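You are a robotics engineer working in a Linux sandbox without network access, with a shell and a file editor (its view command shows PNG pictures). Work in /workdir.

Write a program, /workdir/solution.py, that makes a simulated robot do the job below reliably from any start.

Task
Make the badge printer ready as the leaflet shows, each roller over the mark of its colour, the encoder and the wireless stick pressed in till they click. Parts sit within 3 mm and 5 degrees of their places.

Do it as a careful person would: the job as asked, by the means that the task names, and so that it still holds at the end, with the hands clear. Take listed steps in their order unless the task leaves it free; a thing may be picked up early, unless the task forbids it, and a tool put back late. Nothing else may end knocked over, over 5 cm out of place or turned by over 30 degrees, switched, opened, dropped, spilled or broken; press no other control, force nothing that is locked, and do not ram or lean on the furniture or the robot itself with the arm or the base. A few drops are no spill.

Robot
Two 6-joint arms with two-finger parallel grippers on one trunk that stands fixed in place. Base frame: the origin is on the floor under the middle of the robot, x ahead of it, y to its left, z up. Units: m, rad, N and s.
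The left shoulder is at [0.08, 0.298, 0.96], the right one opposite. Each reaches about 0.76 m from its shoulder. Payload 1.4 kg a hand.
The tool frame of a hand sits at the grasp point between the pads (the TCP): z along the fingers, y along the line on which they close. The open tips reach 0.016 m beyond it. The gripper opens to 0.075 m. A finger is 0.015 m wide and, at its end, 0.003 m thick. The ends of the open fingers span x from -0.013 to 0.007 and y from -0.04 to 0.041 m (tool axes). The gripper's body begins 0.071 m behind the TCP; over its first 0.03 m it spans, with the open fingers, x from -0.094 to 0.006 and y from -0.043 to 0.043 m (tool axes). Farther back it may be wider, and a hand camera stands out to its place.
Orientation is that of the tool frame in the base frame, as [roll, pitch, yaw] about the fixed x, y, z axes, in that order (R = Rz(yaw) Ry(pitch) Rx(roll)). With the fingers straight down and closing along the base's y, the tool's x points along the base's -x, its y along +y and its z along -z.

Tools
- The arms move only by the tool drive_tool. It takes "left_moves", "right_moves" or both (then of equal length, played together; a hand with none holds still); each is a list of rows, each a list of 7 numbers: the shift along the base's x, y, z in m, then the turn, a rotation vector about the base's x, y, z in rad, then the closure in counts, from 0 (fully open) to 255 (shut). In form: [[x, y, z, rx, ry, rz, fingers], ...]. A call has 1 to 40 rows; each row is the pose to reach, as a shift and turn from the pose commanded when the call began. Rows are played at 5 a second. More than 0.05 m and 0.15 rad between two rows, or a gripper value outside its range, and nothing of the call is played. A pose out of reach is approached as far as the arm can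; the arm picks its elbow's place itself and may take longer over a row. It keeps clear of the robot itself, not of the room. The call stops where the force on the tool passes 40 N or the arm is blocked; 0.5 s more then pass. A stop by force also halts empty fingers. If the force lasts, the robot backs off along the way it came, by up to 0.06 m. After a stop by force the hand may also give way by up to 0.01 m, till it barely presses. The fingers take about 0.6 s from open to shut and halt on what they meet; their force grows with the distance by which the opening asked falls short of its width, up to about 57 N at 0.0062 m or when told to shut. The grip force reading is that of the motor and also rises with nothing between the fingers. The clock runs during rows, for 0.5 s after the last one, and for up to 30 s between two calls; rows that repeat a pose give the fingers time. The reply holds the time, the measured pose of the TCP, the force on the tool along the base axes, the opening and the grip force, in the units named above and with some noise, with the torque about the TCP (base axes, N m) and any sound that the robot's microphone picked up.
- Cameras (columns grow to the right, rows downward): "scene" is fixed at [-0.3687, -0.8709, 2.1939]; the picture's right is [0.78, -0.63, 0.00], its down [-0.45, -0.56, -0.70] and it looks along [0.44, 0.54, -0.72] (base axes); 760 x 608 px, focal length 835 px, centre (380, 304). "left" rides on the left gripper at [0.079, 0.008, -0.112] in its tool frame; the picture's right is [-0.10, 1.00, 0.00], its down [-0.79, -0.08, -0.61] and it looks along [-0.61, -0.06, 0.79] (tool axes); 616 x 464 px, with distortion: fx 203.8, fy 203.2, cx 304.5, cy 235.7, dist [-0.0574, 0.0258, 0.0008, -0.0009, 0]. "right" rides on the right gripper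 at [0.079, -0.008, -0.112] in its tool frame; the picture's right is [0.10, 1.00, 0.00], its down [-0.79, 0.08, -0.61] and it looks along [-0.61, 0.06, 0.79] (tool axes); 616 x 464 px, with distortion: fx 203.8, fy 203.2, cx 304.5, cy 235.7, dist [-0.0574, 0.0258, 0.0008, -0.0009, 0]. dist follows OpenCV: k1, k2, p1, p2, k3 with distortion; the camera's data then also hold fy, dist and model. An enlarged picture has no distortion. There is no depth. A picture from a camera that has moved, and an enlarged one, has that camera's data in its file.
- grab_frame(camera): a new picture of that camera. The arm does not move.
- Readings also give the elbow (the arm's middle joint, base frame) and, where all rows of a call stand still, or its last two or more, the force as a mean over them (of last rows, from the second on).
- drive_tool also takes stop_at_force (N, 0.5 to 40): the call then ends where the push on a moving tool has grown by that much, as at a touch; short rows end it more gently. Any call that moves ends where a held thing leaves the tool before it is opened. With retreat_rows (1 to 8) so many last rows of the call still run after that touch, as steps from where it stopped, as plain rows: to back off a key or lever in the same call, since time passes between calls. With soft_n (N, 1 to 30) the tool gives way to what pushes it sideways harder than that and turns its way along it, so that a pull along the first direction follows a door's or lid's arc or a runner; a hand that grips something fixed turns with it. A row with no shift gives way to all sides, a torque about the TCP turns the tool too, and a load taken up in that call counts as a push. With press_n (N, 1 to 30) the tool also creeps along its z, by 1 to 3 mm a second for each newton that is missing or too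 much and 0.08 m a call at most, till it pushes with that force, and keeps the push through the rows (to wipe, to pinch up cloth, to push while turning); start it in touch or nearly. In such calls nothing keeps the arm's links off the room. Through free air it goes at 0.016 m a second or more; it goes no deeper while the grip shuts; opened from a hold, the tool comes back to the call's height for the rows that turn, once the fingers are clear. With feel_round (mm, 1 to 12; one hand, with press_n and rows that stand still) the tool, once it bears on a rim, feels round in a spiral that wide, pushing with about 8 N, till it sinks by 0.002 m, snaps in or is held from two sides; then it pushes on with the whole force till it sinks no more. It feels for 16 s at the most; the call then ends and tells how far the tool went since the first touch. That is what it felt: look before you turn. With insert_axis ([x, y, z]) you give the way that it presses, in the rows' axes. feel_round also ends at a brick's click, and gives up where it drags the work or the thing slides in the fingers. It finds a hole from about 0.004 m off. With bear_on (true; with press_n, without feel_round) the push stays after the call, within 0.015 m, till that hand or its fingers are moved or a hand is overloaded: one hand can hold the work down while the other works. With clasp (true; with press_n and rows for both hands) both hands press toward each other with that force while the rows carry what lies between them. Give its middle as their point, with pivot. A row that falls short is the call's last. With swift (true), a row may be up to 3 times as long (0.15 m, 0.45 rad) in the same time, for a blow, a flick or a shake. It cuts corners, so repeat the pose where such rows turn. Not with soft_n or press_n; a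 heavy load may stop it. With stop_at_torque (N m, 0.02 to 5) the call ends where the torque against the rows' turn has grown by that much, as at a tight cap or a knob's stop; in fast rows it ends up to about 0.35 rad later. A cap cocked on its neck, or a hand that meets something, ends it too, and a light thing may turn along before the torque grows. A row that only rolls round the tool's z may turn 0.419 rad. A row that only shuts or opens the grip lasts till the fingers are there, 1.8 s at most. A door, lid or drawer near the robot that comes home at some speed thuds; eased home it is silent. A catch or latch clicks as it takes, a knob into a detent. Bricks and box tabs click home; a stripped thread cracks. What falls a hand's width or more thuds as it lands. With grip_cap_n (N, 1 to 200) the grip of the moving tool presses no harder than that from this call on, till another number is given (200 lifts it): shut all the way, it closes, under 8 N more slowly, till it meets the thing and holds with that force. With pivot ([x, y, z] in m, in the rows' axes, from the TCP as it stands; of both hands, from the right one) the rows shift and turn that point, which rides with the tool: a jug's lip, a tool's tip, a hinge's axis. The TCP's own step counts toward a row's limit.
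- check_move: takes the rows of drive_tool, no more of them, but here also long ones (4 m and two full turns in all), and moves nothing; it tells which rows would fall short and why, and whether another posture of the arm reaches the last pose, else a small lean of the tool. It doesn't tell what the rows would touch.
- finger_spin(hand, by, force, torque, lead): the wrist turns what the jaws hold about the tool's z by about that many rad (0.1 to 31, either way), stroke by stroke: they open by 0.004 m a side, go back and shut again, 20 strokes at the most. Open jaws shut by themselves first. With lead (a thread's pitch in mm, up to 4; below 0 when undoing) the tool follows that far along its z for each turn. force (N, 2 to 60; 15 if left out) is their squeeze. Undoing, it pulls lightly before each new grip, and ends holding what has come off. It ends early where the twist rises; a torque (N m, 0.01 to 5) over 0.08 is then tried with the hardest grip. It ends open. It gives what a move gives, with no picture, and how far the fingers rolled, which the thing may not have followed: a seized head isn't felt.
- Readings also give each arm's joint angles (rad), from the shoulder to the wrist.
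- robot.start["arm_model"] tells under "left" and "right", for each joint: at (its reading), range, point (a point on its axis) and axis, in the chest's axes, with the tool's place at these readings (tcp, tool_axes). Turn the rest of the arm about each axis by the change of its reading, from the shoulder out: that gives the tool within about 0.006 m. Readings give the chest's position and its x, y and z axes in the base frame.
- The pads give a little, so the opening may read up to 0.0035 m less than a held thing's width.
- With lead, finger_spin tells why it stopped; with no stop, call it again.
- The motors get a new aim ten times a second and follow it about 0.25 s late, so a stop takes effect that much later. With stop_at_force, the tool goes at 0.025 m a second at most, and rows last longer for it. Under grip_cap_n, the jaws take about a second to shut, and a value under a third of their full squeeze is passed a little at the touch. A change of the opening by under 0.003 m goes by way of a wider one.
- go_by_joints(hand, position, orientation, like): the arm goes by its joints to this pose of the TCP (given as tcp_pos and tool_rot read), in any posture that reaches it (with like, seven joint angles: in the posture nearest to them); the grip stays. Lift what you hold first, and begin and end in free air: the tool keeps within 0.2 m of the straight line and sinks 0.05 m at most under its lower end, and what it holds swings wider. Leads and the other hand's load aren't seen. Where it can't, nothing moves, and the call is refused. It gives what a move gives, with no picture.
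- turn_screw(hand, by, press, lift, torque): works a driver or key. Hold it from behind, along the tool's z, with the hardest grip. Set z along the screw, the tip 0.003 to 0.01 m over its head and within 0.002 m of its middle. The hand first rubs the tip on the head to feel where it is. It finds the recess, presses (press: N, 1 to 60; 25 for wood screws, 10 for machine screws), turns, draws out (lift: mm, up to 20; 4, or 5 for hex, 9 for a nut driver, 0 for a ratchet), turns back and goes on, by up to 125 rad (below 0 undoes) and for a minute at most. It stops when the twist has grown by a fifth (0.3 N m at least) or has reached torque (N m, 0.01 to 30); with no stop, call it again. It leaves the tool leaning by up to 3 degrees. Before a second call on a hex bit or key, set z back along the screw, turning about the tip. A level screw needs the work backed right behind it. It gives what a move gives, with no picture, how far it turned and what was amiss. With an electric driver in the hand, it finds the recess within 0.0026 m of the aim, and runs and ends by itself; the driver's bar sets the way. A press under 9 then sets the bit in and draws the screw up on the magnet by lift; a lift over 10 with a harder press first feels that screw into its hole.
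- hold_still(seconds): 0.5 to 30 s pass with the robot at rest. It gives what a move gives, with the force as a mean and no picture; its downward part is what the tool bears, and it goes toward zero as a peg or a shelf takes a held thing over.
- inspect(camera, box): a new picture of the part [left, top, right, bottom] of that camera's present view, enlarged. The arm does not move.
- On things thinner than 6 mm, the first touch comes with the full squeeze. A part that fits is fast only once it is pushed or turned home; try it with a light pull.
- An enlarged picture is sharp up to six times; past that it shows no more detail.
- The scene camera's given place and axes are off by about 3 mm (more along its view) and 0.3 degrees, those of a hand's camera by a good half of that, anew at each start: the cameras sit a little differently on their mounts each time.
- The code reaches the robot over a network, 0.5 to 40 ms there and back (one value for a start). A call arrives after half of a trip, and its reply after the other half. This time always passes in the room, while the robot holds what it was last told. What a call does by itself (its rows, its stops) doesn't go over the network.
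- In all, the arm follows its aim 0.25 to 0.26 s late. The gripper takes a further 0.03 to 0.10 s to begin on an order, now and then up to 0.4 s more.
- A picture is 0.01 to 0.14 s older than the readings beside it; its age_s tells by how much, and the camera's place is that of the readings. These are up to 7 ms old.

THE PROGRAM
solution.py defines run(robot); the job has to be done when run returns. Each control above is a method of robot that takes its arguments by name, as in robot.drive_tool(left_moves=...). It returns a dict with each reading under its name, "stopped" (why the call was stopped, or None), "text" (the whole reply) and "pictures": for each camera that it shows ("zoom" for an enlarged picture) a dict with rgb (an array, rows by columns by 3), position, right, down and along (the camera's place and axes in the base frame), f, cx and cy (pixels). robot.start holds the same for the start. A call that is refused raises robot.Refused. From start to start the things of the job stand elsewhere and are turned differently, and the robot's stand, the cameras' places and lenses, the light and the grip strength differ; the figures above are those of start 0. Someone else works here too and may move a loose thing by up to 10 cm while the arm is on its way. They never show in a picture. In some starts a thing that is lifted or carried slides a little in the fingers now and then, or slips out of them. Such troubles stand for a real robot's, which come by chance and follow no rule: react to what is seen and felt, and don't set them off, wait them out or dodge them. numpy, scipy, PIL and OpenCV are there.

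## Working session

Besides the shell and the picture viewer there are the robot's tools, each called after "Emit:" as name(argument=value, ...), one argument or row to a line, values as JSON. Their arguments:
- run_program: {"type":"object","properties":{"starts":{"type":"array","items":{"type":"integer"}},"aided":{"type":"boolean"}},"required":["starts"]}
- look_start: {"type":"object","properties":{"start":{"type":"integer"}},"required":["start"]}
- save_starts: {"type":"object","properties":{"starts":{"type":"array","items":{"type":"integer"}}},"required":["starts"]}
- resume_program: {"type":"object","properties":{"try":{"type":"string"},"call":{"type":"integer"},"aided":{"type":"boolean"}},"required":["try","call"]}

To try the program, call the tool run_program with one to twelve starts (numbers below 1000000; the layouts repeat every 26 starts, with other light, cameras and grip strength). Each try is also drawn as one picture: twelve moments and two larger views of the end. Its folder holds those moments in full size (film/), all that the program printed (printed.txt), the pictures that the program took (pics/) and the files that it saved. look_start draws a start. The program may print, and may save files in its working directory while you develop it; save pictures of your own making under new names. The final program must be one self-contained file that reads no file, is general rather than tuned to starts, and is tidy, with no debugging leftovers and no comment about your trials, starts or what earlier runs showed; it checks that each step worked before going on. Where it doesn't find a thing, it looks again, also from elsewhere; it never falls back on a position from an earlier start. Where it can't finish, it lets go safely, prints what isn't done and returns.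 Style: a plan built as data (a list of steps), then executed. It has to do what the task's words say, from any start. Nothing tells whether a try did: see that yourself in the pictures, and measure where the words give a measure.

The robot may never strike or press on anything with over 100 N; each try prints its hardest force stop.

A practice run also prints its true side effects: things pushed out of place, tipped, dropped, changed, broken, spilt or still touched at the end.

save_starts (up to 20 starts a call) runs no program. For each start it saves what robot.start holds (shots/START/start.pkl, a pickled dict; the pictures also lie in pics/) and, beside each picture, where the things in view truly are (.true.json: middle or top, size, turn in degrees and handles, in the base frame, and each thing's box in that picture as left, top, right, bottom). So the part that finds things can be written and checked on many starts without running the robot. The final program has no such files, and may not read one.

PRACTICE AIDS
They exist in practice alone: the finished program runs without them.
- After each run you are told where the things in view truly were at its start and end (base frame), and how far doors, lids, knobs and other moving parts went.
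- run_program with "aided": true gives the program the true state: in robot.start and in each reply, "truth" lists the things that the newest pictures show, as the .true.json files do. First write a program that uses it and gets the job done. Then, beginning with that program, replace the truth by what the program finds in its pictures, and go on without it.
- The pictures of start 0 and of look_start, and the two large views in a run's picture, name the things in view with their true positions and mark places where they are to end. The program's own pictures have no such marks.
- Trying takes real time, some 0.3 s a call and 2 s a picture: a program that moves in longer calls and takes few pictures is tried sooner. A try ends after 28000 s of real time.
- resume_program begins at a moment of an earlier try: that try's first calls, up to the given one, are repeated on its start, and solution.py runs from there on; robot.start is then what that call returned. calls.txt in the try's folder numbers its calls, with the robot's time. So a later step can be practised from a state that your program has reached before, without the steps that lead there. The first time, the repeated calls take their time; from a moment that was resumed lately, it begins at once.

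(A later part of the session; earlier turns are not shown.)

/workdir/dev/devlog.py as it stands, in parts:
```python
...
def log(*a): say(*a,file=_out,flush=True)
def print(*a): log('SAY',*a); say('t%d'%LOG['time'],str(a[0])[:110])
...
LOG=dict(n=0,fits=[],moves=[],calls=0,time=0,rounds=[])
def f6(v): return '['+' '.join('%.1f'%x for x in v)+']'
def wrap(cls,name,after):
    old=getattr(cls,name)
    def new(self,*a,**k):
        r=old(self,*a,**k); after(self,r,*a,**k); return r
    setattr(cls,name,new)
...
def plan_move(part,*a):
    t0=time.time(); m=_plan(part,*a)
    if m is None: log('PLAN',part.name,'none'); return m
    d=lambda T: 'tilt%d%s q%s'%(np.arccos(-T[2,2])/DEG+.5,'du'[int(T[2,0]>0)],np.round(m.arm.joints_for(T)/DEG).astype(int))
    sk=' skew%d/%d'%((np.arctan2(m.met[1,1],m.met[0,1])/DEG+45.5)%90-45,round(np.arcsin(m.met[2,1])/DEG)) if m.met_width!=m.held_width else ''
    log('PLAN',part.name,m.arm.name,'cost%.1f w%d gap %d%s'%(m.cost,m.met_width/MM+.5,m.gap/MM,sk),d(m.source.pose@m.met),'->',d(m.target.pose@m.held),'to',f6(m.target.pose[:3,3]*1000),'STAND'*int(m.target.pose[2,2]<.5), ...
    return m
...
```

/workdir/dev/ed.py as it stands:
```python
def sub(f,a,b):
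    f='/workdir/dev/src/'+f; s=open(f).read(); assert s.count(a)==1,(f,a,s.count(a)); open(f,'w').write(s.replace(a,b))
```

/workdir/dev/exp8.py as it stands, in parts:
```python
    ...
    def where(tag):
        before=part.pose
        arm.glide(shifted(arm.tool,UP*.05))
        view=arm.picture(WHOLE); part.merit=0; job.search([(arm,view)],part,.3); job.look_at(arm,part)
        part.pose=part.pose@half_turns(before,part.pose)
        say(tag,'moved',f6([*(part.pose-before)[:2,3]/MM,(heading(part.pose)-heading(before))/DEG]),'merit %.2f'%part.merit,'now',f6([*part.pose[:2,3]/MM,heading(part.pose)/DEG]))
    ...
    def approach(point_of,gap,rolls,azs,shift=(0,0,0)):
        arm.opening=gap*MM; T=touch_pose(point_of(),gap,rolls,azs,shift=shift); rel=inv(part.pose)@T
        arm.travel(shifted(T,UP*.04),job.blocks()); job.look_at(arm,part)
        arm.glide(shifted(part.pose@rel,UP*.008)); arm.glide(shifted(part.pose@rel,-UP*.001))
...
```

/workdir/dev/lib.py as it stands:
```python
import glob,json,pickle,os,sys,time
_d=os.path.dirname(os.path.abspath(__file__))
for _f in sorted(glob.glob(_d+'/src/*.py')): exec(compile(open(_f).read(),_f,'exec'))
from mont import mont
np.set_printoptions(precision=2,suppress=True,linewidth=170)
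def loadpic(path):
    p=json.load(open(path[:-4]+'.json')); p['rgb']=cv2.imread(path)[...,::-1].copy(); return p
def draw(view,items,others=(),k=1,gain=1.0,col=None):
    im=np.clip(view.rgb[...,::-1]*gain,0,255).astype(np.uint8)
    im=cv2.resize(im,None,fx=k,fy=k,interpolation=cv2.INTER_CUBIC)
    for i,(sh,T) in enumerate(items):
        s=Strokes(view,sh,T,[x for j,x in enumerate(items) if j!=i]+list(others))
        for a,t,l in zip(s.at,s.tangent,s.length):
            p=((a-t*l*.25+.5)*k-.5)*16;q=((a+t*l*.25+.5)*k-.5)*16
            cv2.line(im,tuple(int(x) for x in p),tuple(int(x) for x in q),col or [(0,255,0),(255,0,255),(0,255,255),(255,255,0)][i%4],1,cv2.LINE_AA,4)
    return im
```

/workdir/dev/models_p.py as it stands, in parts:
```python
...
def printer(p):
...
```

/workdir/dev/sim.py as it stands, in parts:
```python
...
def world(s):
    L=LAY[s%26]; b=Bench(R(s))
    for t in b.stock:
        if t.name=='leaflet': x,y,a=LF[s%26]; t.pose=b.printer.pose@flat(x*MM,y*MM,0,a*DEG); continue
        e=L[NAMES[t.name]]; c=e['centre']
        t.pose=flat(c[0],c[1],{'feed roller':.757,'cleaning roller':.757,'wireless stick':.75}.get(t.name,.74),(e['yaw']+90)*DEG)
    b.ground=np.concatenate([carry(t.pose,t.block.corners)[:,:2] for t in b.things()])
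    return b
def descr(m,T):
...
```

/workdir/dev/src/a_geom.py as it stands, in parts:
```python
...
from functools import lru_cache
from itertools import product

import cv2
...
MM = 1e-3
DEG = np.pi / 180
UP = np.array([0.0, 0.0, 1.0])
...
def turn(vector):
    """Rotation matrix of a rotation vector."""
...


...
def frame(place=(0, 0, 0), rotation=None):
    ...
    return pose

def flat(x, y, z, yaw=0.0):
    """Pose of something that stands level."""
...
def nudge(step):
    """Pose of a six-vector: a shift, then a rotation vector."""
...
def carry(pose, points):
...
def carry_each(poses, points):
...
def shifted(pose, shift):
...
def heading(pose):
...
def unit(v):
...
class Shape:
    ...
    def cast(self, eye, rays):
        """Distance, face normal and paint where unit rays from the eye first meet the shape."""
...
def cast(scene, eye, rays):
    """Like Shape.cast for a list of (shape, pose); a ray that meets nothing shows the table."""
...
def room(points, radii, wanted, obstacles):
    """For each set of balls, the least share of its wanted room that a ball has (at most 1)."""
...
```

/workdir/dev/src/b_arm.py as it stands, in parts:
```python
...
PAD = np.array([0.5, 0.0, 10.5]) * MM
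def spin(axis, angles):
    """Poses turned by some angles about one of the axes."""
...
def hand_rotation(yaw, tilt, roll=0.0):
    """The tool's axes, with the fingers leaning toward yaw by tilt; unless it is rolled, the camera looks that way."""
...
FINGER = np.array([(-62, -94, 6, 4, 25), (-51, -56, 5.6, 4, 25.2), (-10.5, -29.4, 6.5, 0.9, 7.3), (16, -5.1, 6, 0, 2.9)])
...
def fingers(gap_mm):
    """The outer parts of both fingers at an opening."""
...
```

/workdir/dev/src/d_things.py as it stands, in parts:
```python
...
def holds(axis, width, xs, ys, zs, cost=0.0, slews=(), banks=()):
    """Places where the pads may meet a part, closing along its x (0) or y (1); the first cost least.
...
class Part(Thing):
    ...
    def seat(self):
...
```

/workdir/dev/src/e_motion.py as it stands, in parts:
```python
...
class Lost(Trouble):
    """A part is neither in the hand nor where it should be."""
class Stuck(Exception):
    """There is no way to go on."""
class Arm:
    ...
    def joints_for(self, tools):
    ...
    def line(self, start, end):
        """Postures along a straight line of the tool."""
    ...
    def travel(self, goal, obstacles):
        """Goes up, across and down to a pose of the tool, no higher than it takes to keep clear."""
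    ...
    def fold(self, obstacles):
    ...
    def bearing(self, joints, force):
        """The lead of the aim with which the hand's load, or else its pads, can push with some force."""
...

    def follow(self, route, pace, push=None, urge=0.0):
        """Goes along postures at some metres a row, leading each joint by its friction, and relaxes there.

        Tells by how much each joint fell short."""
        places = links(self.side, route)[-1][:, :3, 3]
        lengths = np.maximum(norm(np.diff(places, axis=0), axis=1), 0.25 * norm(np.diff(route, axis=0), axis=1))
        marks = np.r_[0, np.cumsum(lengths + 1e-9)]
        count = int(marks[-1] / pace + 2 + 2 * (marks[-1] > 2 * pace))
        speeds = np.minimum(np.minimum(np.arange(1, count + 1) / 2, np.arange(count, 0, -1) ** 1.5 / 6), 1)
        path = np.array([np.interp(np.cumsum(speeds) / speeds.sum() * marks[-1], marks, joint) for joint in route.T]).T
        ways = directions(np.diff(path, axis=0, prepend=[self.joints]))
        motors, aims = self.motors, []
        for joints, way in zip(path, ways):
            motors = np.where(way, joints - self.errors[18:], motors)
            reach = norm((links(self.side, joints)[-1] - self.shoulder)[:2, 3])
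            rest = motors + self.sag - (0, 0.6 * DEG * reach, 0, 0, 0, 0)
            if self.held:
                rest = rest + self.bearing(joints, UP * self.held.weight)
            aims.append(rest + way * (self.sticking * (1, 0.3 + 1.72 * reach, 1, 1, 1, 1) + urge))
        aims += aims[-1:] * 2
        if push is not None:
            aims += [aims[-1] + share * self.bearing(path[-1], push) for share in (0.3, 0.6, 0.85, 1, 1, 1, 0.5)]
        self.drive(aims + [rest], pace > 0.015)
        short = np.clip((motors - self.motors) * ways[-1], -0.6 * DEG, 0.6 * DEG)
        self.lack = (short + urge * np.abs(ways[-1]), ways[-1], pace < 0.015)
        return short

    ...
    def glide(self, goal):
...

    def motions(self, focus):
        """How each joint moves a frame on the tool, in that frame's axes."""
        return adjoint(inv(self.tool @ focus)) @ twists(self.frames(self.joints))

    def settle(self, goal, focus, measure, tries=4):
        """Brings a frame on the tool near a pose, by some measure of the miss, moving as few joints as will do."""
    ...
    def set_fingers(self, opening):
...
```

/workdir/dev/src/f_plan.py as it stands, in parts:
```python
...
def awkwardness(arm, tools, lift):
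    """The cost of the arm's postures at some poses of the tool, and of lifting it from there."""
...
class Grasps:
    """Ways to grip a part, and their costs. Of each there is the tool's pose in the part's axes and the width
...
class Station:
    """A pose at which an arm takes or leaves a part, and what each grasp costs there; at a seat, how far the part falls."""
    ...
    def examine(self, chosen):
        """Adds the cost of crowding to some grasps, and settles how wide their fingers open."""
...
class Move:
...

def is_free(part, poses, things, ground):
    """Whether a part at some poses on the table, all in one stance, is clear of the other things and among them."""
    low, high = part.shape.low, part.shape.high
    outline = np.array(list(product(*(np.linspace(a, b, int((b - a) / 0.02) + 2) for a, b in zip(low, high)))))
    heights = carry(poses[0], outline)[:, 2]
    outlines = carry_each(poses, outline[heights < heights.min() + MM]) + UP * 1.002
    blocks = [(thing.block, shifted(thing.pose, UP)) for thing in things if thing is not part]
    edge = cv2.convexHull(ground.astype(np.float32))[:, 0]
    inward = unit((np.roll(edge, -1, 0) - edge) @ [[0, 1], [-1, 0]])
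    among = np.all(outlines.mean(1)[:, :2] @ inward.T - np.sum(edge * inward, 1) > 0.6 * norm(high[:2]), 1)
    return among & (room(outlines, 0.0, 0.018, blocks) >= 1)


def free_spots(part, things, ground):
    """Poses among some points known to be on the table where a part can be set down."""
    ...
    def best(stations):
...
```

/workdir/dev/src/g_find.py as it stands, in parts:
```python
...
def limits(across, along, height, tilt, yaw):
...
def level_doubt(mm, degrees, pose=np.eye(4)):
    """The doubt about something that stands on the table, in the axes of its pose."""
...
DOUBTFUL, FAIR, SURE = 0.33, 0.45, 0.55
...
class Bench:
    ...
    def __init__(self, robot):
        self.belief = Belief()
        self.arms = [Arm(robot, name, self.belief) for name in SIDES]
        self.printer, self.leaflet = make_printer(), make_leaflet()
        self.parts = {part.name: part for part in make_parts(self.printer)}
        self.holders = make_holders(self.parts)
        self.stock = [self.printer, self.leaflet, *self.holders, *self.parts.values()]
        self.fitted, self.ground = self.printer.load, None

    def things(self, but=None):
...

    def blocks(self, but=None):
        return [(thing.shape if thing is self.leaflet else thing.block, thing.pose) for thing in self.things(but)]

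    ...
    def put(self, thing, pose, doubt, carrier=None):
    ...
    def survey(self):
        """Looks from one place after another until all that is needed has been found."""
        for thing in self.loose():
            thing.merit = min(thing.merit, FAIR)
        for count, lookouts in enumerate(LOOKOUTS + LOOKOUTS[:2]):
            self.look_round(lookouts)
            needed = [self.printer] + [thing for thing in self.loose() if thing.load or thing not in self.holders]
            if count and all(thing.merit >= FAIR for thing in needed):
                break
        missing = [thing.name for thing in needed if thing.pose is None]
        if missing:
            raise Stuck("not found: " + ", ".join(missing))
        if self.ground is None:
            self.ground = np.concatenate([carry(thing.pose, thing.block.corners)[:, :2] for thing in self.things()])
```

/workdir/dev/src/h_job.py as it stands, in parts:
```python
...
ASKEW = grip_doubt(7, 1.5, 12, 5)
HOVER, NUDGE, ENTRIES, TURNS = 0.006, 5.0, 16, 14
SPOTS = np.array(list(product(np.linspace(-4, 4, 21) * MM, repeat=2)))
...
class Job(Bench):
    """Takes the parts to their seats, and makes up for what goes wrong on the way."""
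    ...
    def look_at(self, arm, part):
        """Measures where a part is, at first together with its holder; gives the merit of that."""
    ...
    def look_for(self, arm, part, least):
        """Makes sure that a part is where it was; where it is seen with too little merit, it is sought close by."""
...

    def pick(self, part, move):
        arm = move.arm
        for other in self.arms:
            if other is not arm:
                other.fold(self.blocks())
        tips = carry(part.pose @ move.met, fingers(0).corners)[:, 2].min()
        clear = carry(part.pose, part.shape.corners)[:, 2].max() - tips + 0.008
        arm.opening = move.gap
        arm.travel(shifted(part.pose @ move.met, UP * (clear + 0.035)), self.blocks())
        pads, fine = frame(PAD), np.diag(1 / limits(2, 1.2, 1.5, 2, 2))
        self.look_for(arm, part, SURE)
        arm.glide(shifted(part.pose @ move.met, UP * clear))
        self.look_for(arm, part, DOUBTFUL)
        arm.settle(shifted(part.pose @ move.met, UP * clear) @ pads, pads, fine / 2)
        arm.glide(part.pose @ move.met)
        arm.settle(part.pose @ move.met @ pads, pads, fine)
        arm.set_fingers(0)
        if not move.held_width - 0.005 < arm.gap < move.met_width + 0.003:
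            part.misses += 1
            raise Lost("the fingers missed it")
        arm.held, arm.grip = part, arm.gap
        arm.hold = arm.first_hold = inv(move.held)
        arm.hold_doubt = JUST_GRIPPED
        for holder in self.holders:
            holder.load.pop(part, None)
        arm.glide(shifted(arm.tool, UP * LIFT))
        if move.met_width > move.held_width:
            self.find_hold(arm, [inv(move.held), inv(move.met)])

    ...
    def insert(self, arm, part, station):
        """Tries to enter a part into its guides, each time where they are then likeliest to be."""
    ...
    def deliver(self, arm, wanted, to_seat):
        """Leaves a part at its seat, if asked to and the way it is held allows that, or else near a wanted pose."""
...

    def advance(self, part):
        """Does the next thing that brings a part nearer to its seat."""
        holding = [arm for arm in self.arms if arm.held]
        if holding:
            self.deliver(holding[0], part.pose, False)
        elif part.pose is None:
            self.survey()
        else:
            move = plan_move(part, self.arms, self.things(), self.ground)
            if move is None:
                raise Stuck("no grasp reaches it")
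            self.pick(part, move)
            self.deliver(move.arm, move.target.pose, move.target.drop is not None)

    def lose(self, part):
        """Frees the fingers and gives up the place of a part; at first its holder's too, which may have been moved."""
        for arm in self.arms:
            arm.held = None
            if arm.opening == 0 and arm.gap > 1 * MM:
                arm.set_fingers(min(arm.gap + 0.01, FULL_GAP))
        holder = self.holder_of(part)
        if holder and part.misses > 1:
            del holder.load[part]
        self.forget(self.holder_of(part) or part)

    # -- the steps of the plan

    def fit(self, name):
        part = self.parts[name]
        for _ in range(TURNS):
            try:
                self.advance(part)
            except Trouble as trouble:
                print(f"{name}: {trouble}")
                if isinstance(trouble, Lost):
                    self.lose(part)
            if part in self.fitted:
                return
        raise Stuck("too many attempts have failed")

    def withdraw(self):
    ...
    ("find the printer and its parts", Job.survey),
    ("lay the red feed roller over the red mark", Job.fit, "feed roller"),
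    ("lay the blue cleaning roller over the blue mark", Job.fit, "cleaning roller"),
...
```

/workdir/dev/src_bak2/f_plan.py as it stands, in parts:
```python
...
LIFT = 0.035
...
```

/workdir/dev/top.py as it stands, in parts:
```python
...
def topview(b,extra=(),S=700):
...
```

```bash
cd /workdir/dev; cp -r src src_bak4; python - <<'E'
from ed import sub
sub('a_geom.py','from itertools import product\n','from heapq import heappop, heappush\nfrom itertools import product\n')
sub('f_plan.py','''def is_free(part, poses, things, ground):
    """Whether a part at some poses on the table, all in one stance, is clear of the other things and among them."""''','''def is_free(part, poses, things, ground, caution=1.0):
    """Whether a part at some poses on the table, all in one stance, is clear of the other things and among them."""''')
sub('f_plan.py','''np.sum(edge * inward, 1) > 0.6 * norm(high[:2]), 1)
    return among & (room(outlines, 0.0, 0.018, blocks) >= 1)''','''np.sum(edge * inward, 1) > 0.6 * caution * norm(high[:2]), 1)
    return among & (room(outlines, 0.0, 0.018 * caution, blocks) >= 1)''')
E
cat > src/f_shove.py <<'E'


# ---------------------------------------------------------------- shoving what no grasp reaches

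STAND_OFF, EASY = 0.008, 3.5
FINGER_EDGES = np.array([(np.interp(z, FINGER[:, 0], FINGER[:, k]), side * np.interp(z, FINGER[:, 0], FINGER[:, 4]), z)
                         for z in range(-30, 17, 2) for k in (1, 2) for side in (1, -1)]) * MM
LEANINGS = np.array([hand_rotation(*np.radians(angles))
                     for angles in product(range(-45, 46, 15), range(0, 71, 7), range(-120, 121, 30))])


def taking_cost(part, pose, grasps, arms, obstacles, bound):
    """The least cost of taking a part at a pose, if that is under a bound."""
    least = np.inf
    for arm in arms:
        station = Station(arm, part, grasps, pose, obstacles, True)
        station.examine(np.flatnonzero(grasps.costs + station.costs < bound))
        least = min(least, np.min(grasps.costs + station.costs))
    return least if least < bound else np.inf


class Shove:
    """A straight stroke of the shut fingers, in a part's axes. They press on its top or reach some depth down its side."""

    def __init__(self, part, point, way, depth=0.0):
        self.point, self.way, self.depth = point, way, depth
        self.poses = [np.eye(4)]
        for _ in range(6):
            step, lever = way @ self.poses[-1][:3, :3] / 6, point * (1, 1, 0) * bool(depth)
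            twist = np.cross(lever, step) / (lever @ lever + norm(part.shape.high[:2]) ** 2)
            self.poses.append(self.poses[-1] @ nudge(np.r_[step - np.cross(twist, lever), twist]))
        self.poses = np.array(self.poses)

    @classmethod
    def of(cls, part):
        """Drags where a part is too low to tip, and pushes where its sides are high enough."""
        def height(point):
            return max(1 - part.shape.cast(point + UP, -UP[None])[0][0], 0)

        half, axes, found = part.shape.high[:2], np.eye(3), []
        for point in (np.zeros(3), axes[1] * half[1] / 2, -axes[1] * half[1] / 2):
            if height(point) < 0.9 * half[0] and part.shape.low[2] == 0:
                found += [cls(part, point + UP * height(point), length * turn(UP * angle)[0])
                          for angle in np.arange(12) * np.pi / 6 for length in (0.03, 0.07)]
        for axis, side, share in product((0, 1), (1, -1), (0, 0.7, -0.7)):
            point = axes[axis] * side * half[axis] + axes[1 - axis] * share * half[1 - axis]
            top = height(point * 0.98)
            if top > 0.015:
                found.append(cls(part, point + UP * 0.008, -side * axes[axis] * min(1.5 * half.max(), 0.04), top - 0.008))
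        return found

    def best_tool(self, part, pose, arms, obstacles):
        """The cost, the arm and the pose of its tool, in the part's axes, that suit the stroke best."""
        at, way, options = carry(pose, self.point), pose[:3, :3] @ self.way, []
        before = -unit(way) * STAND_OFF if self.depth else UP * 0.003
        for arm in arms:
            outward = at - arm.shoulder[:3, 3]
            tools = np.tile(np.eye(4), (len(LEANINGS), 1, 1))
            tools[:, :3, :3] = turn(UP * np.arctan2(outward[1], outward[0])) @ LEANINGS
            points = carry_each(tools, FINGER_EDGES)
            lowest = points[..., 2].min(1)
            heights = points[..., 2] - lowest[:, None]
            lead = np.where(heights < self.depth, points @ unit(way), -1) if self.depth else -heights
            touching = lead > lead.max(1)[:, None] - MM
            tools[:, :3, 3] = at - np.c_[np.sum(points * touching[..., None], 1)[:, :2] / touching.sum(1)[:, None], lowest]
            costs = np.maximum(*(awkwardness(arm, frame(shift) @ tools, LIFT) for shift in (before, way)))
            costs[tools[:, :3, 2] @ unit(way) < (-0.3 if self.depth else -1)] = np.inf
            shares = np.ones(len(tools))
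            for shift, own in ((before, [(part.shape, pose)]), (way + UP * 0.003, []), (way / 2 + UP * 0.003, [])):
                fair = np.isfinite(costs) & (shares > 0.4)
                if fair.any():
                    joints = arm.joints_for(frame(shift) @ tools[fair])
                    shares[fair] = np.minimum(shares[fair], arm.room(joints, 0, obstacles + own))
            costs = np.where(shares > 0.4, costs + 6 * (1 - shares) ** 2, np.inf)
            options.append((costs.min(), arm, inv(pose) @ tools[costs.argmin()]))
        return min(options, key=lambda option: option[0])


def plan_shove(part, arms, things, ground, later):
    """The first of the fewest shoves that leave a part easy to take among the obstacles of a later time."""
    def strokes(poses, goals):
        turns = np.arcsin(np.minimum(np.abs(np.sum(poses[:, None, :3, 0] * goals[:, :3, 1], -1)), 1))
        return np.hypot(norm(poses[:, None, :3, 3] - goals[:, :3, 3], axis=-1) / 0.04, turns / 0.25).min(1)

    def easy(pose):
        return taking_cost(part, pose, grasps, arms, later, EASY) < EASY

    grasps, shoves, spots = Grasps.of(part, False), Shove.of(part), free_spots(part, things, ground)
    spots = spots[(spots[:, 2, 2] > 0.9) & (spots[:, 0, 0] > -0.01)]
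    goals = np.array(list(islice(filter(easy, spots[np.argsort(strokes(spots, part.pose[None]))[:800]]), 25)))
    if not len(goals) or not shoves:
        return None
    obstacles = [(thing.shape, thing.pose) for thing in things if thing is not part]
    paths, queue, seen, serial = np.array([shove.poses for shove in shoves]), [], set(), count()

    def branch(pose, cost, first):
        ends = pose @ paths[:, -1]
        free = is_free(part, (pose @ paths[:, 2:]).reshape(-1, 4, 4), things, ground, 0.4).reshape(len(paths), -1).all(1)
        for k, rest in zip(np.flatnonzero(free), strokes(ends[free], goals)):
            heappush(queue, (cost + 2 * rest, next(serial), cost, pose, shoves[k], first))

    branch(part.pose, 0, None)
    for _ in range(3000):
        if not queue:
            break
        _, _, cost, pose, shove, first = heappop(queue)
        end = pose @ shove.poses[-1]
        cell = tuple(np.round(np.r_[end[:2, 3] / 0.015, heading(end) / 0.12]))
        if cell not in seen:
            effort, arm, tool = shove.best_tool(part, pose, arms, obstacles)
            if np.isfinite(effort):
                seen.add(cell)
                if easy(end):
                    return first or (shove, arm, tool)
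                branch(end, cost + 1 + effort / 5, first or (shove, arm, tool))
    return None
E
python - <<'E'
import sys; sys.path.insert(0,'.')
from ed import sub
sub('a_geom.py','from itertools import product\n','from itertools import count, islice, product\n')
E
grep -n "\bcount\b" src/*.py | head -30
cat > t47.py <<'E'
from top import *
s=int(sys.argv[1]); name=sys.argv[2]; early=len(sys.argv)>3; b=world(s); part=b.parts[name]
now={t:t.pose for t in b.stock}
for n,p in b.parts.items():
    if p is part: break
    p.pose=p.seat()
later=[(t.shape,t.pose) for t in b.things() if t is not part]
if early:
    for t in now: t.pose=now[t]
ex=[]
for k in range(14):
    t0=time.time()
    c=taking_cost(part,part.pose,Grasps.of(part,False),b.arms,later,99); ca=taking_cost(part,part.pose,Grasps.of(part,True),b.arms,later,99)
    print('at',np.round(part.pose[:2,3],3),'%.0f'%(heading(part.pose)/DEG),'cost %.1f askew %.1f'%(c,ca),'%.1fs'%(time.time()-t0))
    if c<EASY: break
    r=plan_shove(part,b.arms,b.things(),b.ground,later)
    if r is None: print('none %.0fs'%(time.time()-t0)); break
    sh,arm,tool=r; T=part.pose@tool
    print('  ',arm.name,'top' if not sh.depth else 'side',np.round(sh.point*1000),np.round(part.pose[:3,:3]@sh.way*1000),'tilt %.0f'%(np.arccos(-T[2,2])/DEG),np.round(arm.joints_for(T)/DEG),'effort %.1f'%sh.best_tool(part,part.pose,b.arms,[(t.shape,t.pose) for t in b.things() if t is not part])[0],'%.0fs'%(time.time()-t0),flush=True)
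    ex.append((fingers(0),T,(0,0,255))); part.pose=part.pose@sh.poses[-1]; ex.append((part.block,part.pose,(0,150,0)))
cv2.imwrite('sh%d.png'%s,topview(b,ex,1000))
E
(timeout 500 python t47.py 7 'card stack' early > o1.txt 2>&1 & (timeout 250 python t47.py 8 'card stack' early; timeout 250 python t47.py 11 encoder early) > o2.txt 2>&1; wait); cat o1.txt o2.txt
```

```text
src/a_geom.py:5:from itertools import count, islice, product
src/a_geom.py:112:        count = len(outline)
src/a_geom.py:114:        low, high = np.zeros((2, count, 3))
src/a_geom.py:120:        cap = np.tile(np.eye(3)[axis], (count, 1))
src/a_geom.py:125:        none = np.zeros((count, 1))
src/c_vision.py:155:    def __init__(self, pose, information=None, quality=0.0, count=0.0):
src/c_vision.py:156:        self.pose, self.quality, self.count = pose, quality, count
src/c_vision.py:158:        self.merit = quality * count / (count + 3)
src/e_motion.py:254:            count = int(max(norm(way[:3]) / 0.045, norm(way[3:]) / 0.12)) + 1
src/e_motion.py:255:            poses += [start @ nudge(way * k / count) for k in range(1, count)] + [pose]
src/e_motion.py:284:        count = int(marks[-1] / pace + 2 + 2 * (marks[-1] > 2 * pace))
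src/e_motion.py:285:        speeds = np.minimum(np.minimum(np.arange(1, count + 1) / 2, np.arange(count, 0, -1) ** 1.5 / 6), 1)
src/f_plan.py:181:    for count, n in enumerate(np.argsort(hopes)[:400]):
src/f_plan.py:182:        if hopes[n] >= bound - count / 200:
src/f_shove.py:94:    paths, queue, seen, serial = np.array([shove.poses for shove in shoves]), [], set(), count()
src/g_find.py:8:def rectangles(view, height, half, paints, covered, count=3):
src/g_find.py:36:            for _ in range(count):
src/g_find.py:45:            if len(chosen) == count:
src/g_find.py:146:            if wider.quality > max(fit.quality + 0.1, 0.35) and wider.count > 6:
src/g_find.py:149:        if fit.quality < 0.3 or fit.count < 6:
src/g_find.py:190:                  key=lambda fit: fit.quality * fit.count)
src/g_find.py:191:        merit = fit.quality * fit.count / (fit.count + 15)
src/g_find.py:230:        for count, lookouts in enumerate(LOOKOUTS + LOOKOUTS[:2]):
src/g_find.py:233:            if count and all(thing.merit >= FAIR for thing in needed):
at [ 0.72 -0.17] -8 cost inf askew inf 1.0s
   right top [  0. -22.  20.] [-10. -69.   0.] tilt 49 [  4.  76.  27.  34. -26. -25.] effort 3.3 16s
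at [ 0.71 -0.24] -8 cost inf askew inf 0.8s
   right top [ 0.  0. 20.] [-18. -24.   0.] tilt 35 [ -2.  71.  38.  37. -12. 102.] effort 1.0 10s
at [ 0.69 -0.27] -8 cost inf askew 6.5 0.8s
   right side [-19. -43.   8.] [ 6. 40.  0.] tilt 35 [ -8.  66.  45.  36. -12.  42.] effort 0.4 7s
at [ 0.7  -0.23] -18 cost inf askew inf 0.9s
   right top [ 0.  0. 20.] [ 14. -69.   0.] tilt 49 [  3.  65.  50.  18. -13. -12.] effort 1.8 7s
at [ 0.71 -0.3 ] -18 cost inf askew 6.7 0.8s
   right side [-27.  30.   8.] [ 38. -13.   0.] tilt 49 [ -4.  66.  59.   8. -17.  75.] effort 2.5 6s
at [ 0.74 -0.32] -36 cost inf askew 5.2 0.8s
   right top [ 0.  0. 20.] [-56.  42.   0.] tilt 49 [-6. 70. 48. 13. -4. 87.] effort 0.6 6s
at [ 0.68 -0.28] -36 cost 2.3 askew 2.3 1.1s
at [ 0.79 -0.16] 29 cost inf askew inf 1.0s
   right top [ 0.  0. 20.] [-70.   1.   0.] tilt 63 [10. 87. 19. 11. 13. 67.] effort 4.4 3s
at [ 0.72 -0.16] 29 cost inf askew inf 1.0s
   right side [-27. -30.   8.] [35. 19.  0.] tilt 56 [12. 66. 61.  2. 27. 80.] effort 0.9 2s
at [ 0.74 -0.14] 47 cost inf askew inf 0.9s
   right side [-19.  43.   8.] [ 29. -27.   0.] tilt 49 [ 21.  68.  57.   7.   4. -86.] effort 0.6 2s
at [ 0.78 -0.16] 57 cost inf askew inf 0.9s
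   right top [ 0.  0. 20.] [-62. -32.   0.] tilt 63 [11. 80. 34.  4. 13. 67.] effort 2.2 2s
at [ 0.71 -0.19] 57 cost 2.5 askew 2.5 1.1s
at [0.69 0.33] 51 cost inf askew inf 0.9s
none 4s
```

```bash
cd /workdir/dev; cat > t48.py <<'E'
from top import *
b=world(11); part=b.parts['encoder']
for n in ('feed roller','cleaning roller'): b.parts[n].pose=b.parts[n].seat()
obs=[(t.shape,t.pose) for t in b.things() if t is not part]
print(part.pose[:2,3], b.printer.pose[:2,3], b.leaflet.pose[:2,3])
for sh in Shove.of(part):
    e,arm,tool=sh.best_tool(part,part.pose,b.arms,obs); T=part.pose@tool
    print(np.round(sh.point*1000),np.round(part.pose[:3,:3]@sh.way*1000),'%.1f'%e,'tilt %.0f'%(np.arccos(-T[2,2])/DEG),np.round(arm.joints_for(T)/DEG),is_free(part,part.pose@sh.poses[2:],b.things(),b.ground,.4))
g=Grasps.of(part,False); ga=Grasps.of(part,True)
for dx in (0,.01,.02,.03,.04):
  print(dx,' '.join('%4.1f'%taking_cost(part,flat(part.pose[0,3]+dx,part.pose[1,3],.74,a*DEG),g,b.arms,obs,99) for a in range(0,180,15)))
for dy in (.02,.04,.06,.08,.1,.12):
  print(dy,' '.join('%4.1f'%taking_cost(part,flat(part.pose[0,3],part.pose[1,3]+dy,.74,a*DEG),g,b.arms,obs,99) for a in range(0,180,15)))
E
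python t48.py
```

```text
[0.69 0.33] [0.58 0.23] [0.85 0.28]
[15.  0.  8.] [-14. -17.   0.] inf tilt 0 [  8.  86.   0.  94.  -0. -71.] [ True  True  True  True  True]
[15.  6.  8.] [-14. -17.   0.] inf tilt 0 [  8.  86.   0.  94.  -0. -71.] [ True  True  True  True  True]
[15. -6.  8.] [-14. -17.   0.] inf tilt 0 [  7.  86.   0.  94.  -0. -71.] [ True  True  True  True False]
[-15.   0.   8.] [14. 17.  0.] inf tilt 0 [  4.  86.   0.  94.  -0. -72.] [ True  True  True  True  True]
[-15.   6.   8.] [14. 17.  0.] inf tilt 0 [  5.  86.   0.  94.  -0. -72.] [ True  True  True  True  True]
[-15.  -6.   8.] [14. 17.  0.] inf tilt 0 [  4.  86.   0.  94.  -0. -72.] [ True  True  True  True  True]
[0. 9. 8.] [ 17. -14.   0.] inf tilt 0 [  8.  86.   0.  94.  -0. -71.] [ True  True  True  True  True]
[10.  9.  8.] [ 17. -14.   0.] inf tilt 0 [  8.  86.   0.  94.  -0. -71.] [ True  True  True  True  True]
[-10.   9.   8.] [ 17. -14.   0.] inf tilt 0 [  7.  86.   0.  94.  -0. -70.] [ True  True  True  True  True]
[ 0. -9.  8.] [-17.  14.   0.] inf tilt 0 [  5.  86.   0.  94.  -0. -73.] [ True  True  True  True False]
[10. -9.  8.] [-17.  14.   0.] inf tilt 0 [  5.  86.   0.  94.  -0. -73.] [ True  True  True  True  True]
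[-10.  -9.   8.] [-17.  14.   0.] inf tilt 0 [  4.  86.   0.  94.  -0. -73.] [ True  True  True  True  True]
0  inf  inf  inf  inf  inf  inf  inf  inf  inf  inf  inf  inf
0.01  inf  inf  inf  inf  inf  inf  inf  inf  inf  inf  inf  inf
0.02  inf  inf  inf  inf  inf  inf  inf  inf  inf  inf  inf  inf
0.03  inf  inf  inf  inf  inf  inf  inf  inf  inf  inf  inf  inf
0.04  inf  inf  inf  inf  inf  inf  inf  inf  inf  inf  inf  inf
0.02  inf  inf  inf  inf  inf  inf  inf  inf  inf  inf  inf  inf
0.04  inf  inf  inf  inf  inf  inf  inf  inf  inf  inf  inf  inf
0.06  inf  inf  inf  inf  inf  inf  inf  inf  inf  inf  inf  inf
0.08  inf  inf  inf  inf  inf  inf  inf  inf  inf  inf  inf  inf
0.1  inf  inf  inf  inf  inf  inf  inf  inf  inf  inf  3.7  inf
0.12  inf  inf  inf  inf  2.1  2.1  inf  inf  inf  inf  2.1  1.3
```

```bash
cd /workdir/dev; python - <<'E'
from ed import sub
sub('f_shove.py','''        """Drags where a part is too low to tip, and pushes where its sides are high enough."""''','''        """Drags that do not tip a part, and pushes where its sides are high enough."""''')
sub('f_shove.py','''        for point in (np.zeros(3), axes[1] * half[1] / 2, -axes[1] * half[1] / 2):
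            if height(point) < 0.9 * half[0] and part.shape.low[2] == 0:
                found += [cls(part, point + UP * height(point), length * turn(UP * angle)[0])
                          for angle in np.arange(12) * np.pi / 6 for length in (0.03, 0.07)]
''','''        for share, way in product((0, 0.4, -0.4), spin(2, np.arange(12) * np.pi / 6)[:, :3, 0]):
            point = axes[half.argmax()] * share * half.max()
            if np.all(np.abs(point + TIPPING * height(point) * way)[:2] < half):
                found += [cls(part, point + UP * height(point), length * way) for length in (0.03, 0.07)]
''')
sub('f_shove.py','STAND_OFF, EASY = 0.008, 3.5','STAND_OFF, EASY, TIPPING = 0.008, 3.5, 0.7')
sub('f_shove.py','range(0, 71, 7)','range(0, 71, 5)')
E
python t48.py | head -60 | grep -v "inf tilt"; python t47.py 11 encoder
```

```text
[0.69 0.33] [0.58 0.23] [0.85 0.28]
[ 0.  0. 20.] [ 5. 30.  0.] 3.9 tilt 35 [ 2. 70. 33. 43.  8. 42.] [ True  True  True  True  True]
[ 6.  0. 20.] [ -5. -30.   0.] 4.2 tilt 35 [ 3. 71. 30. 45.  8. 42.] [ True  True  True  True  True]
[-6.  0. 20.] [ 5. 30.  0.] 4.6 tilt 35 [ 0. 69. 34. 42. -1. 28.] [ True  True  True  True  True]
0  inf  inf  inf  inf  inf  inf  inf  inf  inf  inf  inf  inf
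0.01  inf  inf  inf  inf  inf  inf  inf  inf  inf  inf  inf  inf
0.02  inf  inf  inf  inf  inf  inf  inf  inf  inf  inf  inf  inf
0.03  inf  inf  inf  inf  inf  inf  inf  inf  inf  inf  inf  inf
0.04  inf  inf  inf  inf  inf  inf  inf  inf  inf  inf  inf  inf
0.02  inf  inf  inf  inf  inf  inf  inf  inf  inf  inf  inf  inf
0.04  inf  inf  inf  inf  inf  inf  inf  inf  inf  inf  inf  inf
0.06  inf  inf  inf  inf  inf  inf  inf  inf  inf  inf  inf  inf
0.08  inf  inf  inf  inf  inf  inf  inf  inf  inf  inf  inf  inf
0.1  inf  inf  inf  inf  inf  inf  inf  inf  inf  inf  3.7  inf
0.12  inf  inf  inf  inf  2.1  2.1  inf  inf  inf  inf  2.1  1.3
at [0.69 0.33] 51 cost inf askew inf 0.5s
   left top [ 0.  0. 20.] [ 5. 30.  0.] tilt 35 [ 2. 70. 33. 43.  8. 42.] effort 3.9 5s
at [0.69 0.36] 51 cost inf askew inf 0.4s
   left top [ 0.  0. 20.] [11. 69.  0.] tilt 35 [  5.  67.  41.  41. -17. -86.] effort 4.4 3s
at [0.7  0.43] 51 cost inf askew 6.9 0.3s
   left top [ 0.  0. 20.] [ 5. 30.  0.] tilt 50 [ 20.  69.  52.  12.  18. -74.] effort 0.7 1s
at [0.71 0.46] 51 cost inf askew 3.9 0.3s
   left side [-10.   9.   8.] [ 17. -14.   0.] tilt 50 [ 23.  69.  53.  10.  18. -74.] effort 0.5 1s
at [0.72 0.45] 82 cost 2.0 askew 2.0 0.2s
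```

```bash
cd /workdir/runs; grep -l "moved \[" */printed.txt | head; for f in $(grep -l "moved \[" */printed.txt); do cat $f; grep " p4 " $(dirname $f)/log.txt | cut -c1-170; done
```

```text
019_start16/printed.txt
  pose [0.6 0.0 35.0 -105.0]
A4 moved [-20.9 -3.2 0.1] merit 0.65 now [691.8 -292.7 143.6]
  pose [0.5 0.0 30.0 105.0]
A9 moved [-18.3 2.8 -0.0] merit 0.68 now [674.7 -289.4 143.6]
  pose [1.3 10.0 40.0 0.0]
B moved [-0.8 1.3 -2.1] merit 0.59 now [674.1 -287.4 141.6]
  pose [0.6 20.0 35.0 -75.0]
D moved [-7.9 -20.2 5.4] merit 0.71 now [666.4 -307.6 147.1]
corner az 13 tilt 30
gap 0.0
gap 0.0
C moved [27.9 11.6 7.1] merit 0.53 now [694.2 -296.3 154.3]
  r p4 dq[0.2 -6.4 13.1 -6.7 0.1 0.2] miss[0.0 0.2 0.4 -0.8 0.0 0.3] mm[-0.2 0.0 -2.2] gap0.0 t86 c33 
  r p4 dq[-0.2 -6.4 12.9 -6.5 -0.1 -0.2] miss[0.0 0.4 0.4 -1.2 0.3 -0.5] mm[0.1 -0.5 -4.9] gap0.0 t110 c42 
  r p4 dq[3.9 -0.8 1.3 0.1 18.3 22.4] miss[0.1 0.7 -0.7 0.4 0.6 -0.0] mm[-0.1 -1.2 -3.2] gap40.0 t132 c51 
```

```bash
cd /workdir/dev; python - <<'E'
from ed import sub
sub('e_motion.py','''    def follow(self, route, pace, push=None, urge=0.0):
        """Goes along postures at some metres a row, leading each joint by its friction, and relaxes there.

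        Tells by how much each joint fell short."""''','''    def follow(self, route, pace, push=None, urge=0.0):
        """Goes along postures at some metres a row, leading each joint by its friction, and relaxes there.

        It may push with some force at the end. Tells by how much each joint fell short."""''')
sub('e_motion.py','''    def motions(self, focus):''','''    def drag(self, goal, force):
        """Glides to a pose while the fingertips push with some force."""
        sag, self.sag = self.sag, self.sag + self.bearing(self.joints, force)
        try:
            self.follow(self.line(self.tool, goal), 0.004)
        finally:
            self.sag = sag

    def motions(self, focus):''')
sub('h_job.py','''    def pick(self, part, move):
        arm = move.arm
        for other in self.arms:
            if other is not arm:
                other.fold(self.blocks())
        tips = carry(part.pose @ move.met, fingers(0).corners)[:, 2].min()
        clear = carry(part.pose, part.shape.corners)[:, 2].max() - tips + 0.008
        arm.opening = move.gap
        arm.travel(shifted(part.pose @ move.met, UP * (clear + 0.035)), self.blocks())
        pads, fine = frame(PAD), np.diag(1 / limits(2, 1.2, 1.5, 2, 2))
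        self.look_for(arm, part, SURE)
        arm.glide(shifted(part.pose @ move.met, UP * clear))
        self.look_for(arm, part, DOUBTFUL)
        arm.settle(shifted(part.pose @ move.met, UP * clear) @ pads, pads, fine / 2)
        arm.glide(part.pose @ move.met)
        arm.settle(part.pose @ move.met @ pads, pads, fine)
        arm.set_fingers(0)
''','''    def approach(self, arm, part, tool, opening):
        """Comes down, by sight, to a pose of the tool in a part's axes."""
        for other in self.arms:
            if other is not arm:
                other.fold(self.blocks())
        tips = carry(part.pose @ tool, fingers(0).corners)[:, 2].min()
        clear = carry(part.pose, part.shape.corners)[:, 2].max() - tips + 0.008
        arm.opening = opening
        arm.travel(shifted(part.pose @ tool, UP * (clear + 0.035)), self.blocks())
        pads, fine = frame(PAD), np.diag(1 / limits(2, 1.2, 1.5, 2, 2))
        self.look_for(arm, part, SURE)
        arm.glide(shifted(part.pose @ tool, UP * clear))
        self.look_for(arm, part, DOUBTFUL)
        arm.settle(shifted(part.pose @ tool, UP * clear) @ pads, pads, fine / 2)
        arm.glide(part.pose @ tool)
        arm.settle(part.pose @ tool @ pads, pads, fine)

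    def shove(self, part):
        """Moves a part over the table, toward where it can be taken."""
        choice = plan_shove(part, self.arms, self.things(), self.ground, self.scene_for(part))
        if choice is None:
            raise Stuck("it cannot be reached")
        shove, arm, tool = choice
        self.approach(arm, part, frame(shove.start) @ tool, 0)
        way = part.pose[:3, :3] @ shove.way
        if not shove.depth:
            arm.glide(shifted(part.pose @ tool, -UP * MM))
        force = part.weight * unit(way) / 2 + DRAG * (unit(way) / 2 - UP) * (not shove.depth)
        arm.drag(shifted(part.pose @ tool, way), force)
        self.put(part, part.pose @ shove.poses[-1], level_doubt(13, 12))
        arm.glide(shifted(arm.tool, part.pose[:3, :3] @ shove.start))
        arm.glide(shifted(arm.tool, UP * 0.05))
        if not self.look_at(arm, part):
            raise Lost("it is not where it was shoved")

    def pick(self, part, move):
        arm = move.arm
        self.approach(arm, part, move.met, move.gap)
        arm.set_fingers(0)
''')
sub('h_job.py','HOVER, NUDGE, ENTRIES, TURNS = 0.006, 5.0, 16, 14','HOVER, NUDGE, DRAG, ENTRIES, TURNS = 0.006, 5.0, 4.0, 16, 20')
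sub('h_job.py','''    def advance(self, part):
        """Does the next thing that brings a part nearer to its seat."""
        holding = [arm for arm in self.arms if arm.held]
        if holding:
            self.deliver(holding[0], part.pose, False)
        elif part.pose is None:
            self.survey()
        else:
            move = plan_move(part, self.arms, self.things(), self.ground)
            if move is None:
                raise Stuck("no grasp reaches it")
            self.pick(part, move)
            self.deliver(move.arm, move.target.pose, move.target.drop is not None)
''','''    def advance(self, part):
        """Does the next thing that brings a part nearer to its seat; tells whether it is there."""
        move = plan_move(part, self.arms, self.things(), self.ground)
        if move is None:
            self.shove(part)
        else:
            self.pick(part, move)
            self.deliver(move.arm, move.target.pose, move.target.drop is not None)
        return part in self.fitted

    def expose(self, part):
        """Tells whether a part can be taken when its turn comes, and shoves it if not."""
        if any(taking_cost(part, part.pose, Grasps.of(part, askew), self.arms, self.scene_for(part), HARD) < HARD
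               for askew in (False, True)):
            return True
        self.shove(part)
        return False

    def persist(self, part, action):
        """Repeats an action on a part until it is done, and puts things right in between."""
        for _ in range(TURNS):
            holding = [arm for arm in self.arms if arm.held]
            try:
                if holding:
                    self.deliver(holding[0], part.pose, False)
                elif part.pose is None:
                    self.survey()
                elif action(part):
                    return
            except Trouble as trouble:
                print(f"{part.name}: {trouble}")
                if isinstance(trouble, Lost):
                    self.lose(part)
        raise Stuck("too many attempts have failed")
''')
sub('h_job.py','''    def fit(self, name):
        part = self.parts[name]
        for _ in range(TURNS):
            try:
                self.advance(part)
            except Trouble as trouble:
                print(f"{name}: {trouble}")
                if isinstance(trouble, Lost):
                    self.lose(part)
            if part in self.fitted:
                return
        raise Stuck("too many attempts have failed")
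''','''    def gather(self):
        """Where that cannot be done yet, it is tried again at a part's turn."""
        for part in self.parts.values():
            with suppress(Stuck):
                self.persist(part, self.expose)

    def fit(self, name):
        self.persist(self.parts[name], self.advance)
''')
sub('h_job.py','''    ("lay the red feed''','''    ("bring within reach what the finished printer would shut off", Job.gather),
    ("lay the red feed''')
sub('g_find.py','''    def blocks(self, but=None):''','''    def scene_for(self, part):
        """The other things as they will stand when it is a part's turn."""
        poses = {thing: thing.pose for thing in self.things()}
        for earlier in takewhile(lambda other: other is not part, self.parts.values()):
            poses[earlier] = poses[earlier.base] @ earlier.place
        return [(thing.shape, pose) for thing, pose in poses.items() if thing is not part]

    def blocks(self, but=None):''')
sub('g_find.py','''        if self.ground is None:
            self.ground = np.concatenate([carry(thing.pose, thing.block.corners)[:, :2] for thing in self.things()])''','''        self.ground = np.concatenate([self.ground] + [carry(thing.pose, thing.block.corners)[:, :2] for thing in self.things()])''')
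sub('g_find.py','self.fitted, self.ground = self.printer.load, None','self.fitted, self.ground = self.printer.load, np.zeros((0, 2))')
sub('a_geom.py','from itertools import count, islice, product\n','from itertools import islice, product, takewhile\n')
sub('f_shove.py','''paths, queue, seen, serial = np.array([shove.poses for shove in shoves]), [], set(), count()''','''paths, queue, steps, seen = np.array([shove.poses for shove in shoves]), [], [], set()''')
sub('f_shove.py','''            heappush(queue, (cost + 2 * rest, next(serial), cost, pose, shoves[k], first))
''','''            heappush(queue, (cost + 2 * rest, len(steps)))
            steps.append((cost, pose, shoves[k], first))
''')
sub('f_shove.py','''        _, _, cost, pose, shove, first = heappop(queue)''','''        cost, pose, shove, first = steps[heappop(queue)[1]]''')
sub('f_shove.py','''        self.point, self.way, self.depth = point, way, depth
''','''        self.point, self.way, self.depth = point, way, depth
        self.start = -unit(way) * STAND_OFF if depth else UP * 0.003
''')
sub('f_shove.py','''        at, way, options = carry(pose, self.point), pose[:3, :3] @ self.way, []
        before = -unit(way) * STAND_OFF if self.depth else UP * 0.003
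''','''        at, before, way, options = carry(pose, self.point), pose[:3, :3] @ self.start, pose[:3, :3] @ self.way, []
''')
sub('f_shove.py','STAND_OFF, EASY, TIPPING = 0.008, 3.5, 0.7','STAND_OFF, TIPPING, EASY, HARD = 0.008, 0.7, 3.5, 12.0')
E
cat >> devlog.py <<'E'
_shv=plan_shove
def plan_shove(part,*a):
    t0=time.time(); r=_shv(part,*a)
    if r is None: log('SHOVE none'); return r
    sh,arm,tool=r; T=part.pose@tool; E=part.pose@sh.poses[-1]
    log('SHOVE',part.name,arm.name,'side' if sh.depth else 'top','from',f6([*part.pose[:2,3]/MM,heading(part.pose)/DEG]),'to',f6([*E[:2,3]/MM,heading(E)/DEG]),'at',f6(sh.point/MM),'tilt%d'%(np.arccos(-T[2,2])/DEG),np.round(arm.joints_for(T)/DEG),'c%d'%LOG['calls'],'%.0fs'%(time.time()-t0))
    return r
wrap(Job,'shove',lambda s,r,part: log('SHOVED',f6([*part.pose[:2,3]/MM,heading(part.pose)/DEG])))
E
cat > t49.py <<'E'
from sim import *
for s in [int(a) for a in sys.argv[1:]]:
    b=world(s); t0=time.time(); o=[]
    for p in b.parts.values():
        c=[taking_cost(p,p.pose,Grasps.of(p,a),b.arms,b.scene_for(p),99) for a in (False,True)]
        if c[0]>2.5: o.append('%s %.1f/%.1f'%(p.name,*c))
    print(s,' | '.join(o),'%.0fs'%(time.time()-t0),flush=True)
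E
(python t49.py 0 1 2 3 4 5 6 7 8 9 > o1.txt & python t49.py 10 11 12 13 14 15 16 17 18 19 > o2.txt; wait); cat o1.txt o2.txt
```

```text
0  14s
1  16s
2  16s
3 hopper 3.8/3.8 14s
4  9s
5  9s
6 hopper 2.5/2.5 12s
7 card stack inf/inf 10s
8 card stack inf/inf 9s
9  9s
10  13s
11 encoder inf/inf 12s
12 card weight inf/3.1 12s
13  16s
14  14s
15 hood inf/7.2 | catcher inf/inf 6s
16 card stack inf/3.5 10s
17  14s
18  9s
19 catcher inf/6.2 13s
```

```bash
cd /workdir/dev; (timeout 500 python t47.py 15 catcher early > o1.txt 2>&1 & (timeout 250 python t47.py 15 hood early; timeout 250 python t47.py 19 catcher early) > o2.txt 2>&1; wait); cat o1.txt o2.txt; cat > t50.py <<'E'
from sim import *
for s,name in ((15,'catcher'),(19,'catcher'),(15,'hood')):
    b=world(s); part=b.parts[name]; obs=b.scene_for(part)
    if name=='catcher':
        part.holds=holds(1, 2.6, (0, 15, -15), (46.7, -46.7), (19, 25), cost=0.5, slews=(10, 20,30,40), banks=(10,20,30))+holds(0, 2.6, (28.7, -28.7), (0, 18, -18, 32, -32), (19,25), cost=0.5, slews=(10, 20,30,40), banks=(10,20,30))
    t0=time.time(); g=Grasps.of(part,True); print(s,name,len(g.costs),'%.1fs'%(time.time()-t0))
    for arm in b.arms:
        st=Station(arm,part,g,part.pose,obs,True); st.examine(np.arange(len(g.costs))); c=st.costs+g.costs
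        for k in np.argsort(c)[:8]:
            if np.isfinite(c[k]):
                m=g.met[k]; print('  ',arm.name,'%.1f (%.1f)'%(c[k],st.costs[k]),descr(st,st.tools[k]),'skew%d/%d'%((np.arctan2(m[1,1],m[0,1])/DEG+45.5)%90-45,round(np.arcsin(m[2,1])/DEG)),np.round(carry(g.held[k],PAD)*1000),'w%.0f gap %.0f'%(g.met_widths[k]*1000,st.gaps[k]*1000))
E
python t50.py
```

```text
at [ 0.81 -0.27] 30 cost inf askew inf 1.2s
none 4s
at [0.82 0.41] -33 cost inf askew 7.2 1.0s
   left top [ 0.  0. 80.] [-62. -32.   0.] tilt 70 [ 9. 83. 26.  2. 14. 95.] effort 3.1 2s
at [0.75 0.38] -33 cost 2.9 askew 2.9 0.8s
at [ 0.74 -0.05] 13 cost inf askew 6.2 1.0s
   right side [  0. -48.   8.] [-9. 39.  0.] tilt 60 [11. 83. 34.  3. -4. 87.] effort 1.7 5s
at [ 0.73 -0.01] 13 cost inf askew 6.7 0.8s
   right side [ 21. -48.   8.] [-9. 39.  0.] tilt 65 [14. 91. 22.  2. -4. 88.] effort 5.5 3s
at [0.71 0.02] 22 cost inf askew 4.2 0.8s
   left top [0. 0. 2.] [-30.   4.   0.] tilt 55 [-21.  84.  20.  21.   2. -29.] effort 6.3 2s
at [0.68 0.03] 22 cost 3.1 askew 3.0 1.0s
15 catcher 147376 11.4s
   right 7.4 (2.0) t60d/b32 skew0/-30 [-15.  47.  25.] w9 gap 27
   right 7.8 (3.7) t57d/b23 skew0/-20 [-15.  47.  25.] w7 gap 25
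   right 7.9 (2.0) t60d/b32 skew10/-30 [-15.  47.  25.] w10 gap 28
   right 8.1 (2.9) t60d/b31 skew0/-30 [-15.  47.  19.] w20 gap 38
   right 8.6 (2.7) t60d/b28 skew-9/-30 [-15.  47.  25.] w11 gap 29
   right 8.7 (2.0) t60d/b32 skew20/30 [-29.  32.  25.] w12 gap 30
   right 8.7 (1.6) t60d/b36 skew30/30 [-29.  32.  25.] w14 gap 32
   right 8.9 (4.9) t57d/b18 skew0/-20 [-15.  47.  19.] w25 gap 43
19 catcher 147376 7.9s
   left 8.6 (3.3) t60d/b25 skew0/-30 [-15.  47.  25.] w9 gap 27
   left 8.7 (2.9) t60d/b27 skew-9/-30 [-15.  47.  25.] w11 gap 29
   left 9.3 (2.7) t60d/b28 skew20/30 [-29.  32.  25.] w12 gap 30
   left 9.5 (3.3) t60d/b25 skew10/30 [-29.  32.  25.] w10 gap 28
   left 9.5 (3.8) t60d/b24 skew-9/-30 [-15.  47.  19.] w23 gap 41
   left 9.9 (4.7) t60d/b21 skew0/-30 [-15.  47.  19.] w20 gap 38
   left 10.1 (3.7) t60d/b23 skew-19/-30 [-15.  47.  25.] w12 gap 30
   left 10.1 (3.6) t60d/b25 skew20/30 [-29.  32.  19.] w26 gap 44
   right 6.2 (3.2) t56d/b27 skew0/10 [-15. -47.  25.] w8 gap 26
   right 6.5 (3.2) t56d/b25 skew-9/10 [-15. -47.  19.] w27 gap 45
   right 6.6 (3.7) t56d/b26 skew0/10 [-15. -47.  19.] w40 gap 58
   right 6.7 (1.9) t57d/b33 skew-9/20 [-15. -47.  25.] w8 gap 26
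   right 6.8 (3.3) t56d/b28 skew-9/10 [-15. -47.  25.] w7 gap 25
   right 6.9 (2.8) t57d/b27 skew0/20 [-15. -47.  19.] w25 gap 43
   right 7.0 (1.8) t57d/b34 skew-19/20 [-15. -47.  25.] w11 gap 29
   right 7.0 (2.8) t57d/b27 skew0/20 [-15. -47.  25.] w7 gap 25
15 hood 8208 0.4s
   left 7.2 (4.1) t75d/b24 skew-39/0 [  0. -20.  72.] w25 gap 43
   left 8.6 (5.7) t75d/b18 skew-39/0 [  0. -12.  72.] w30 gap 48
```

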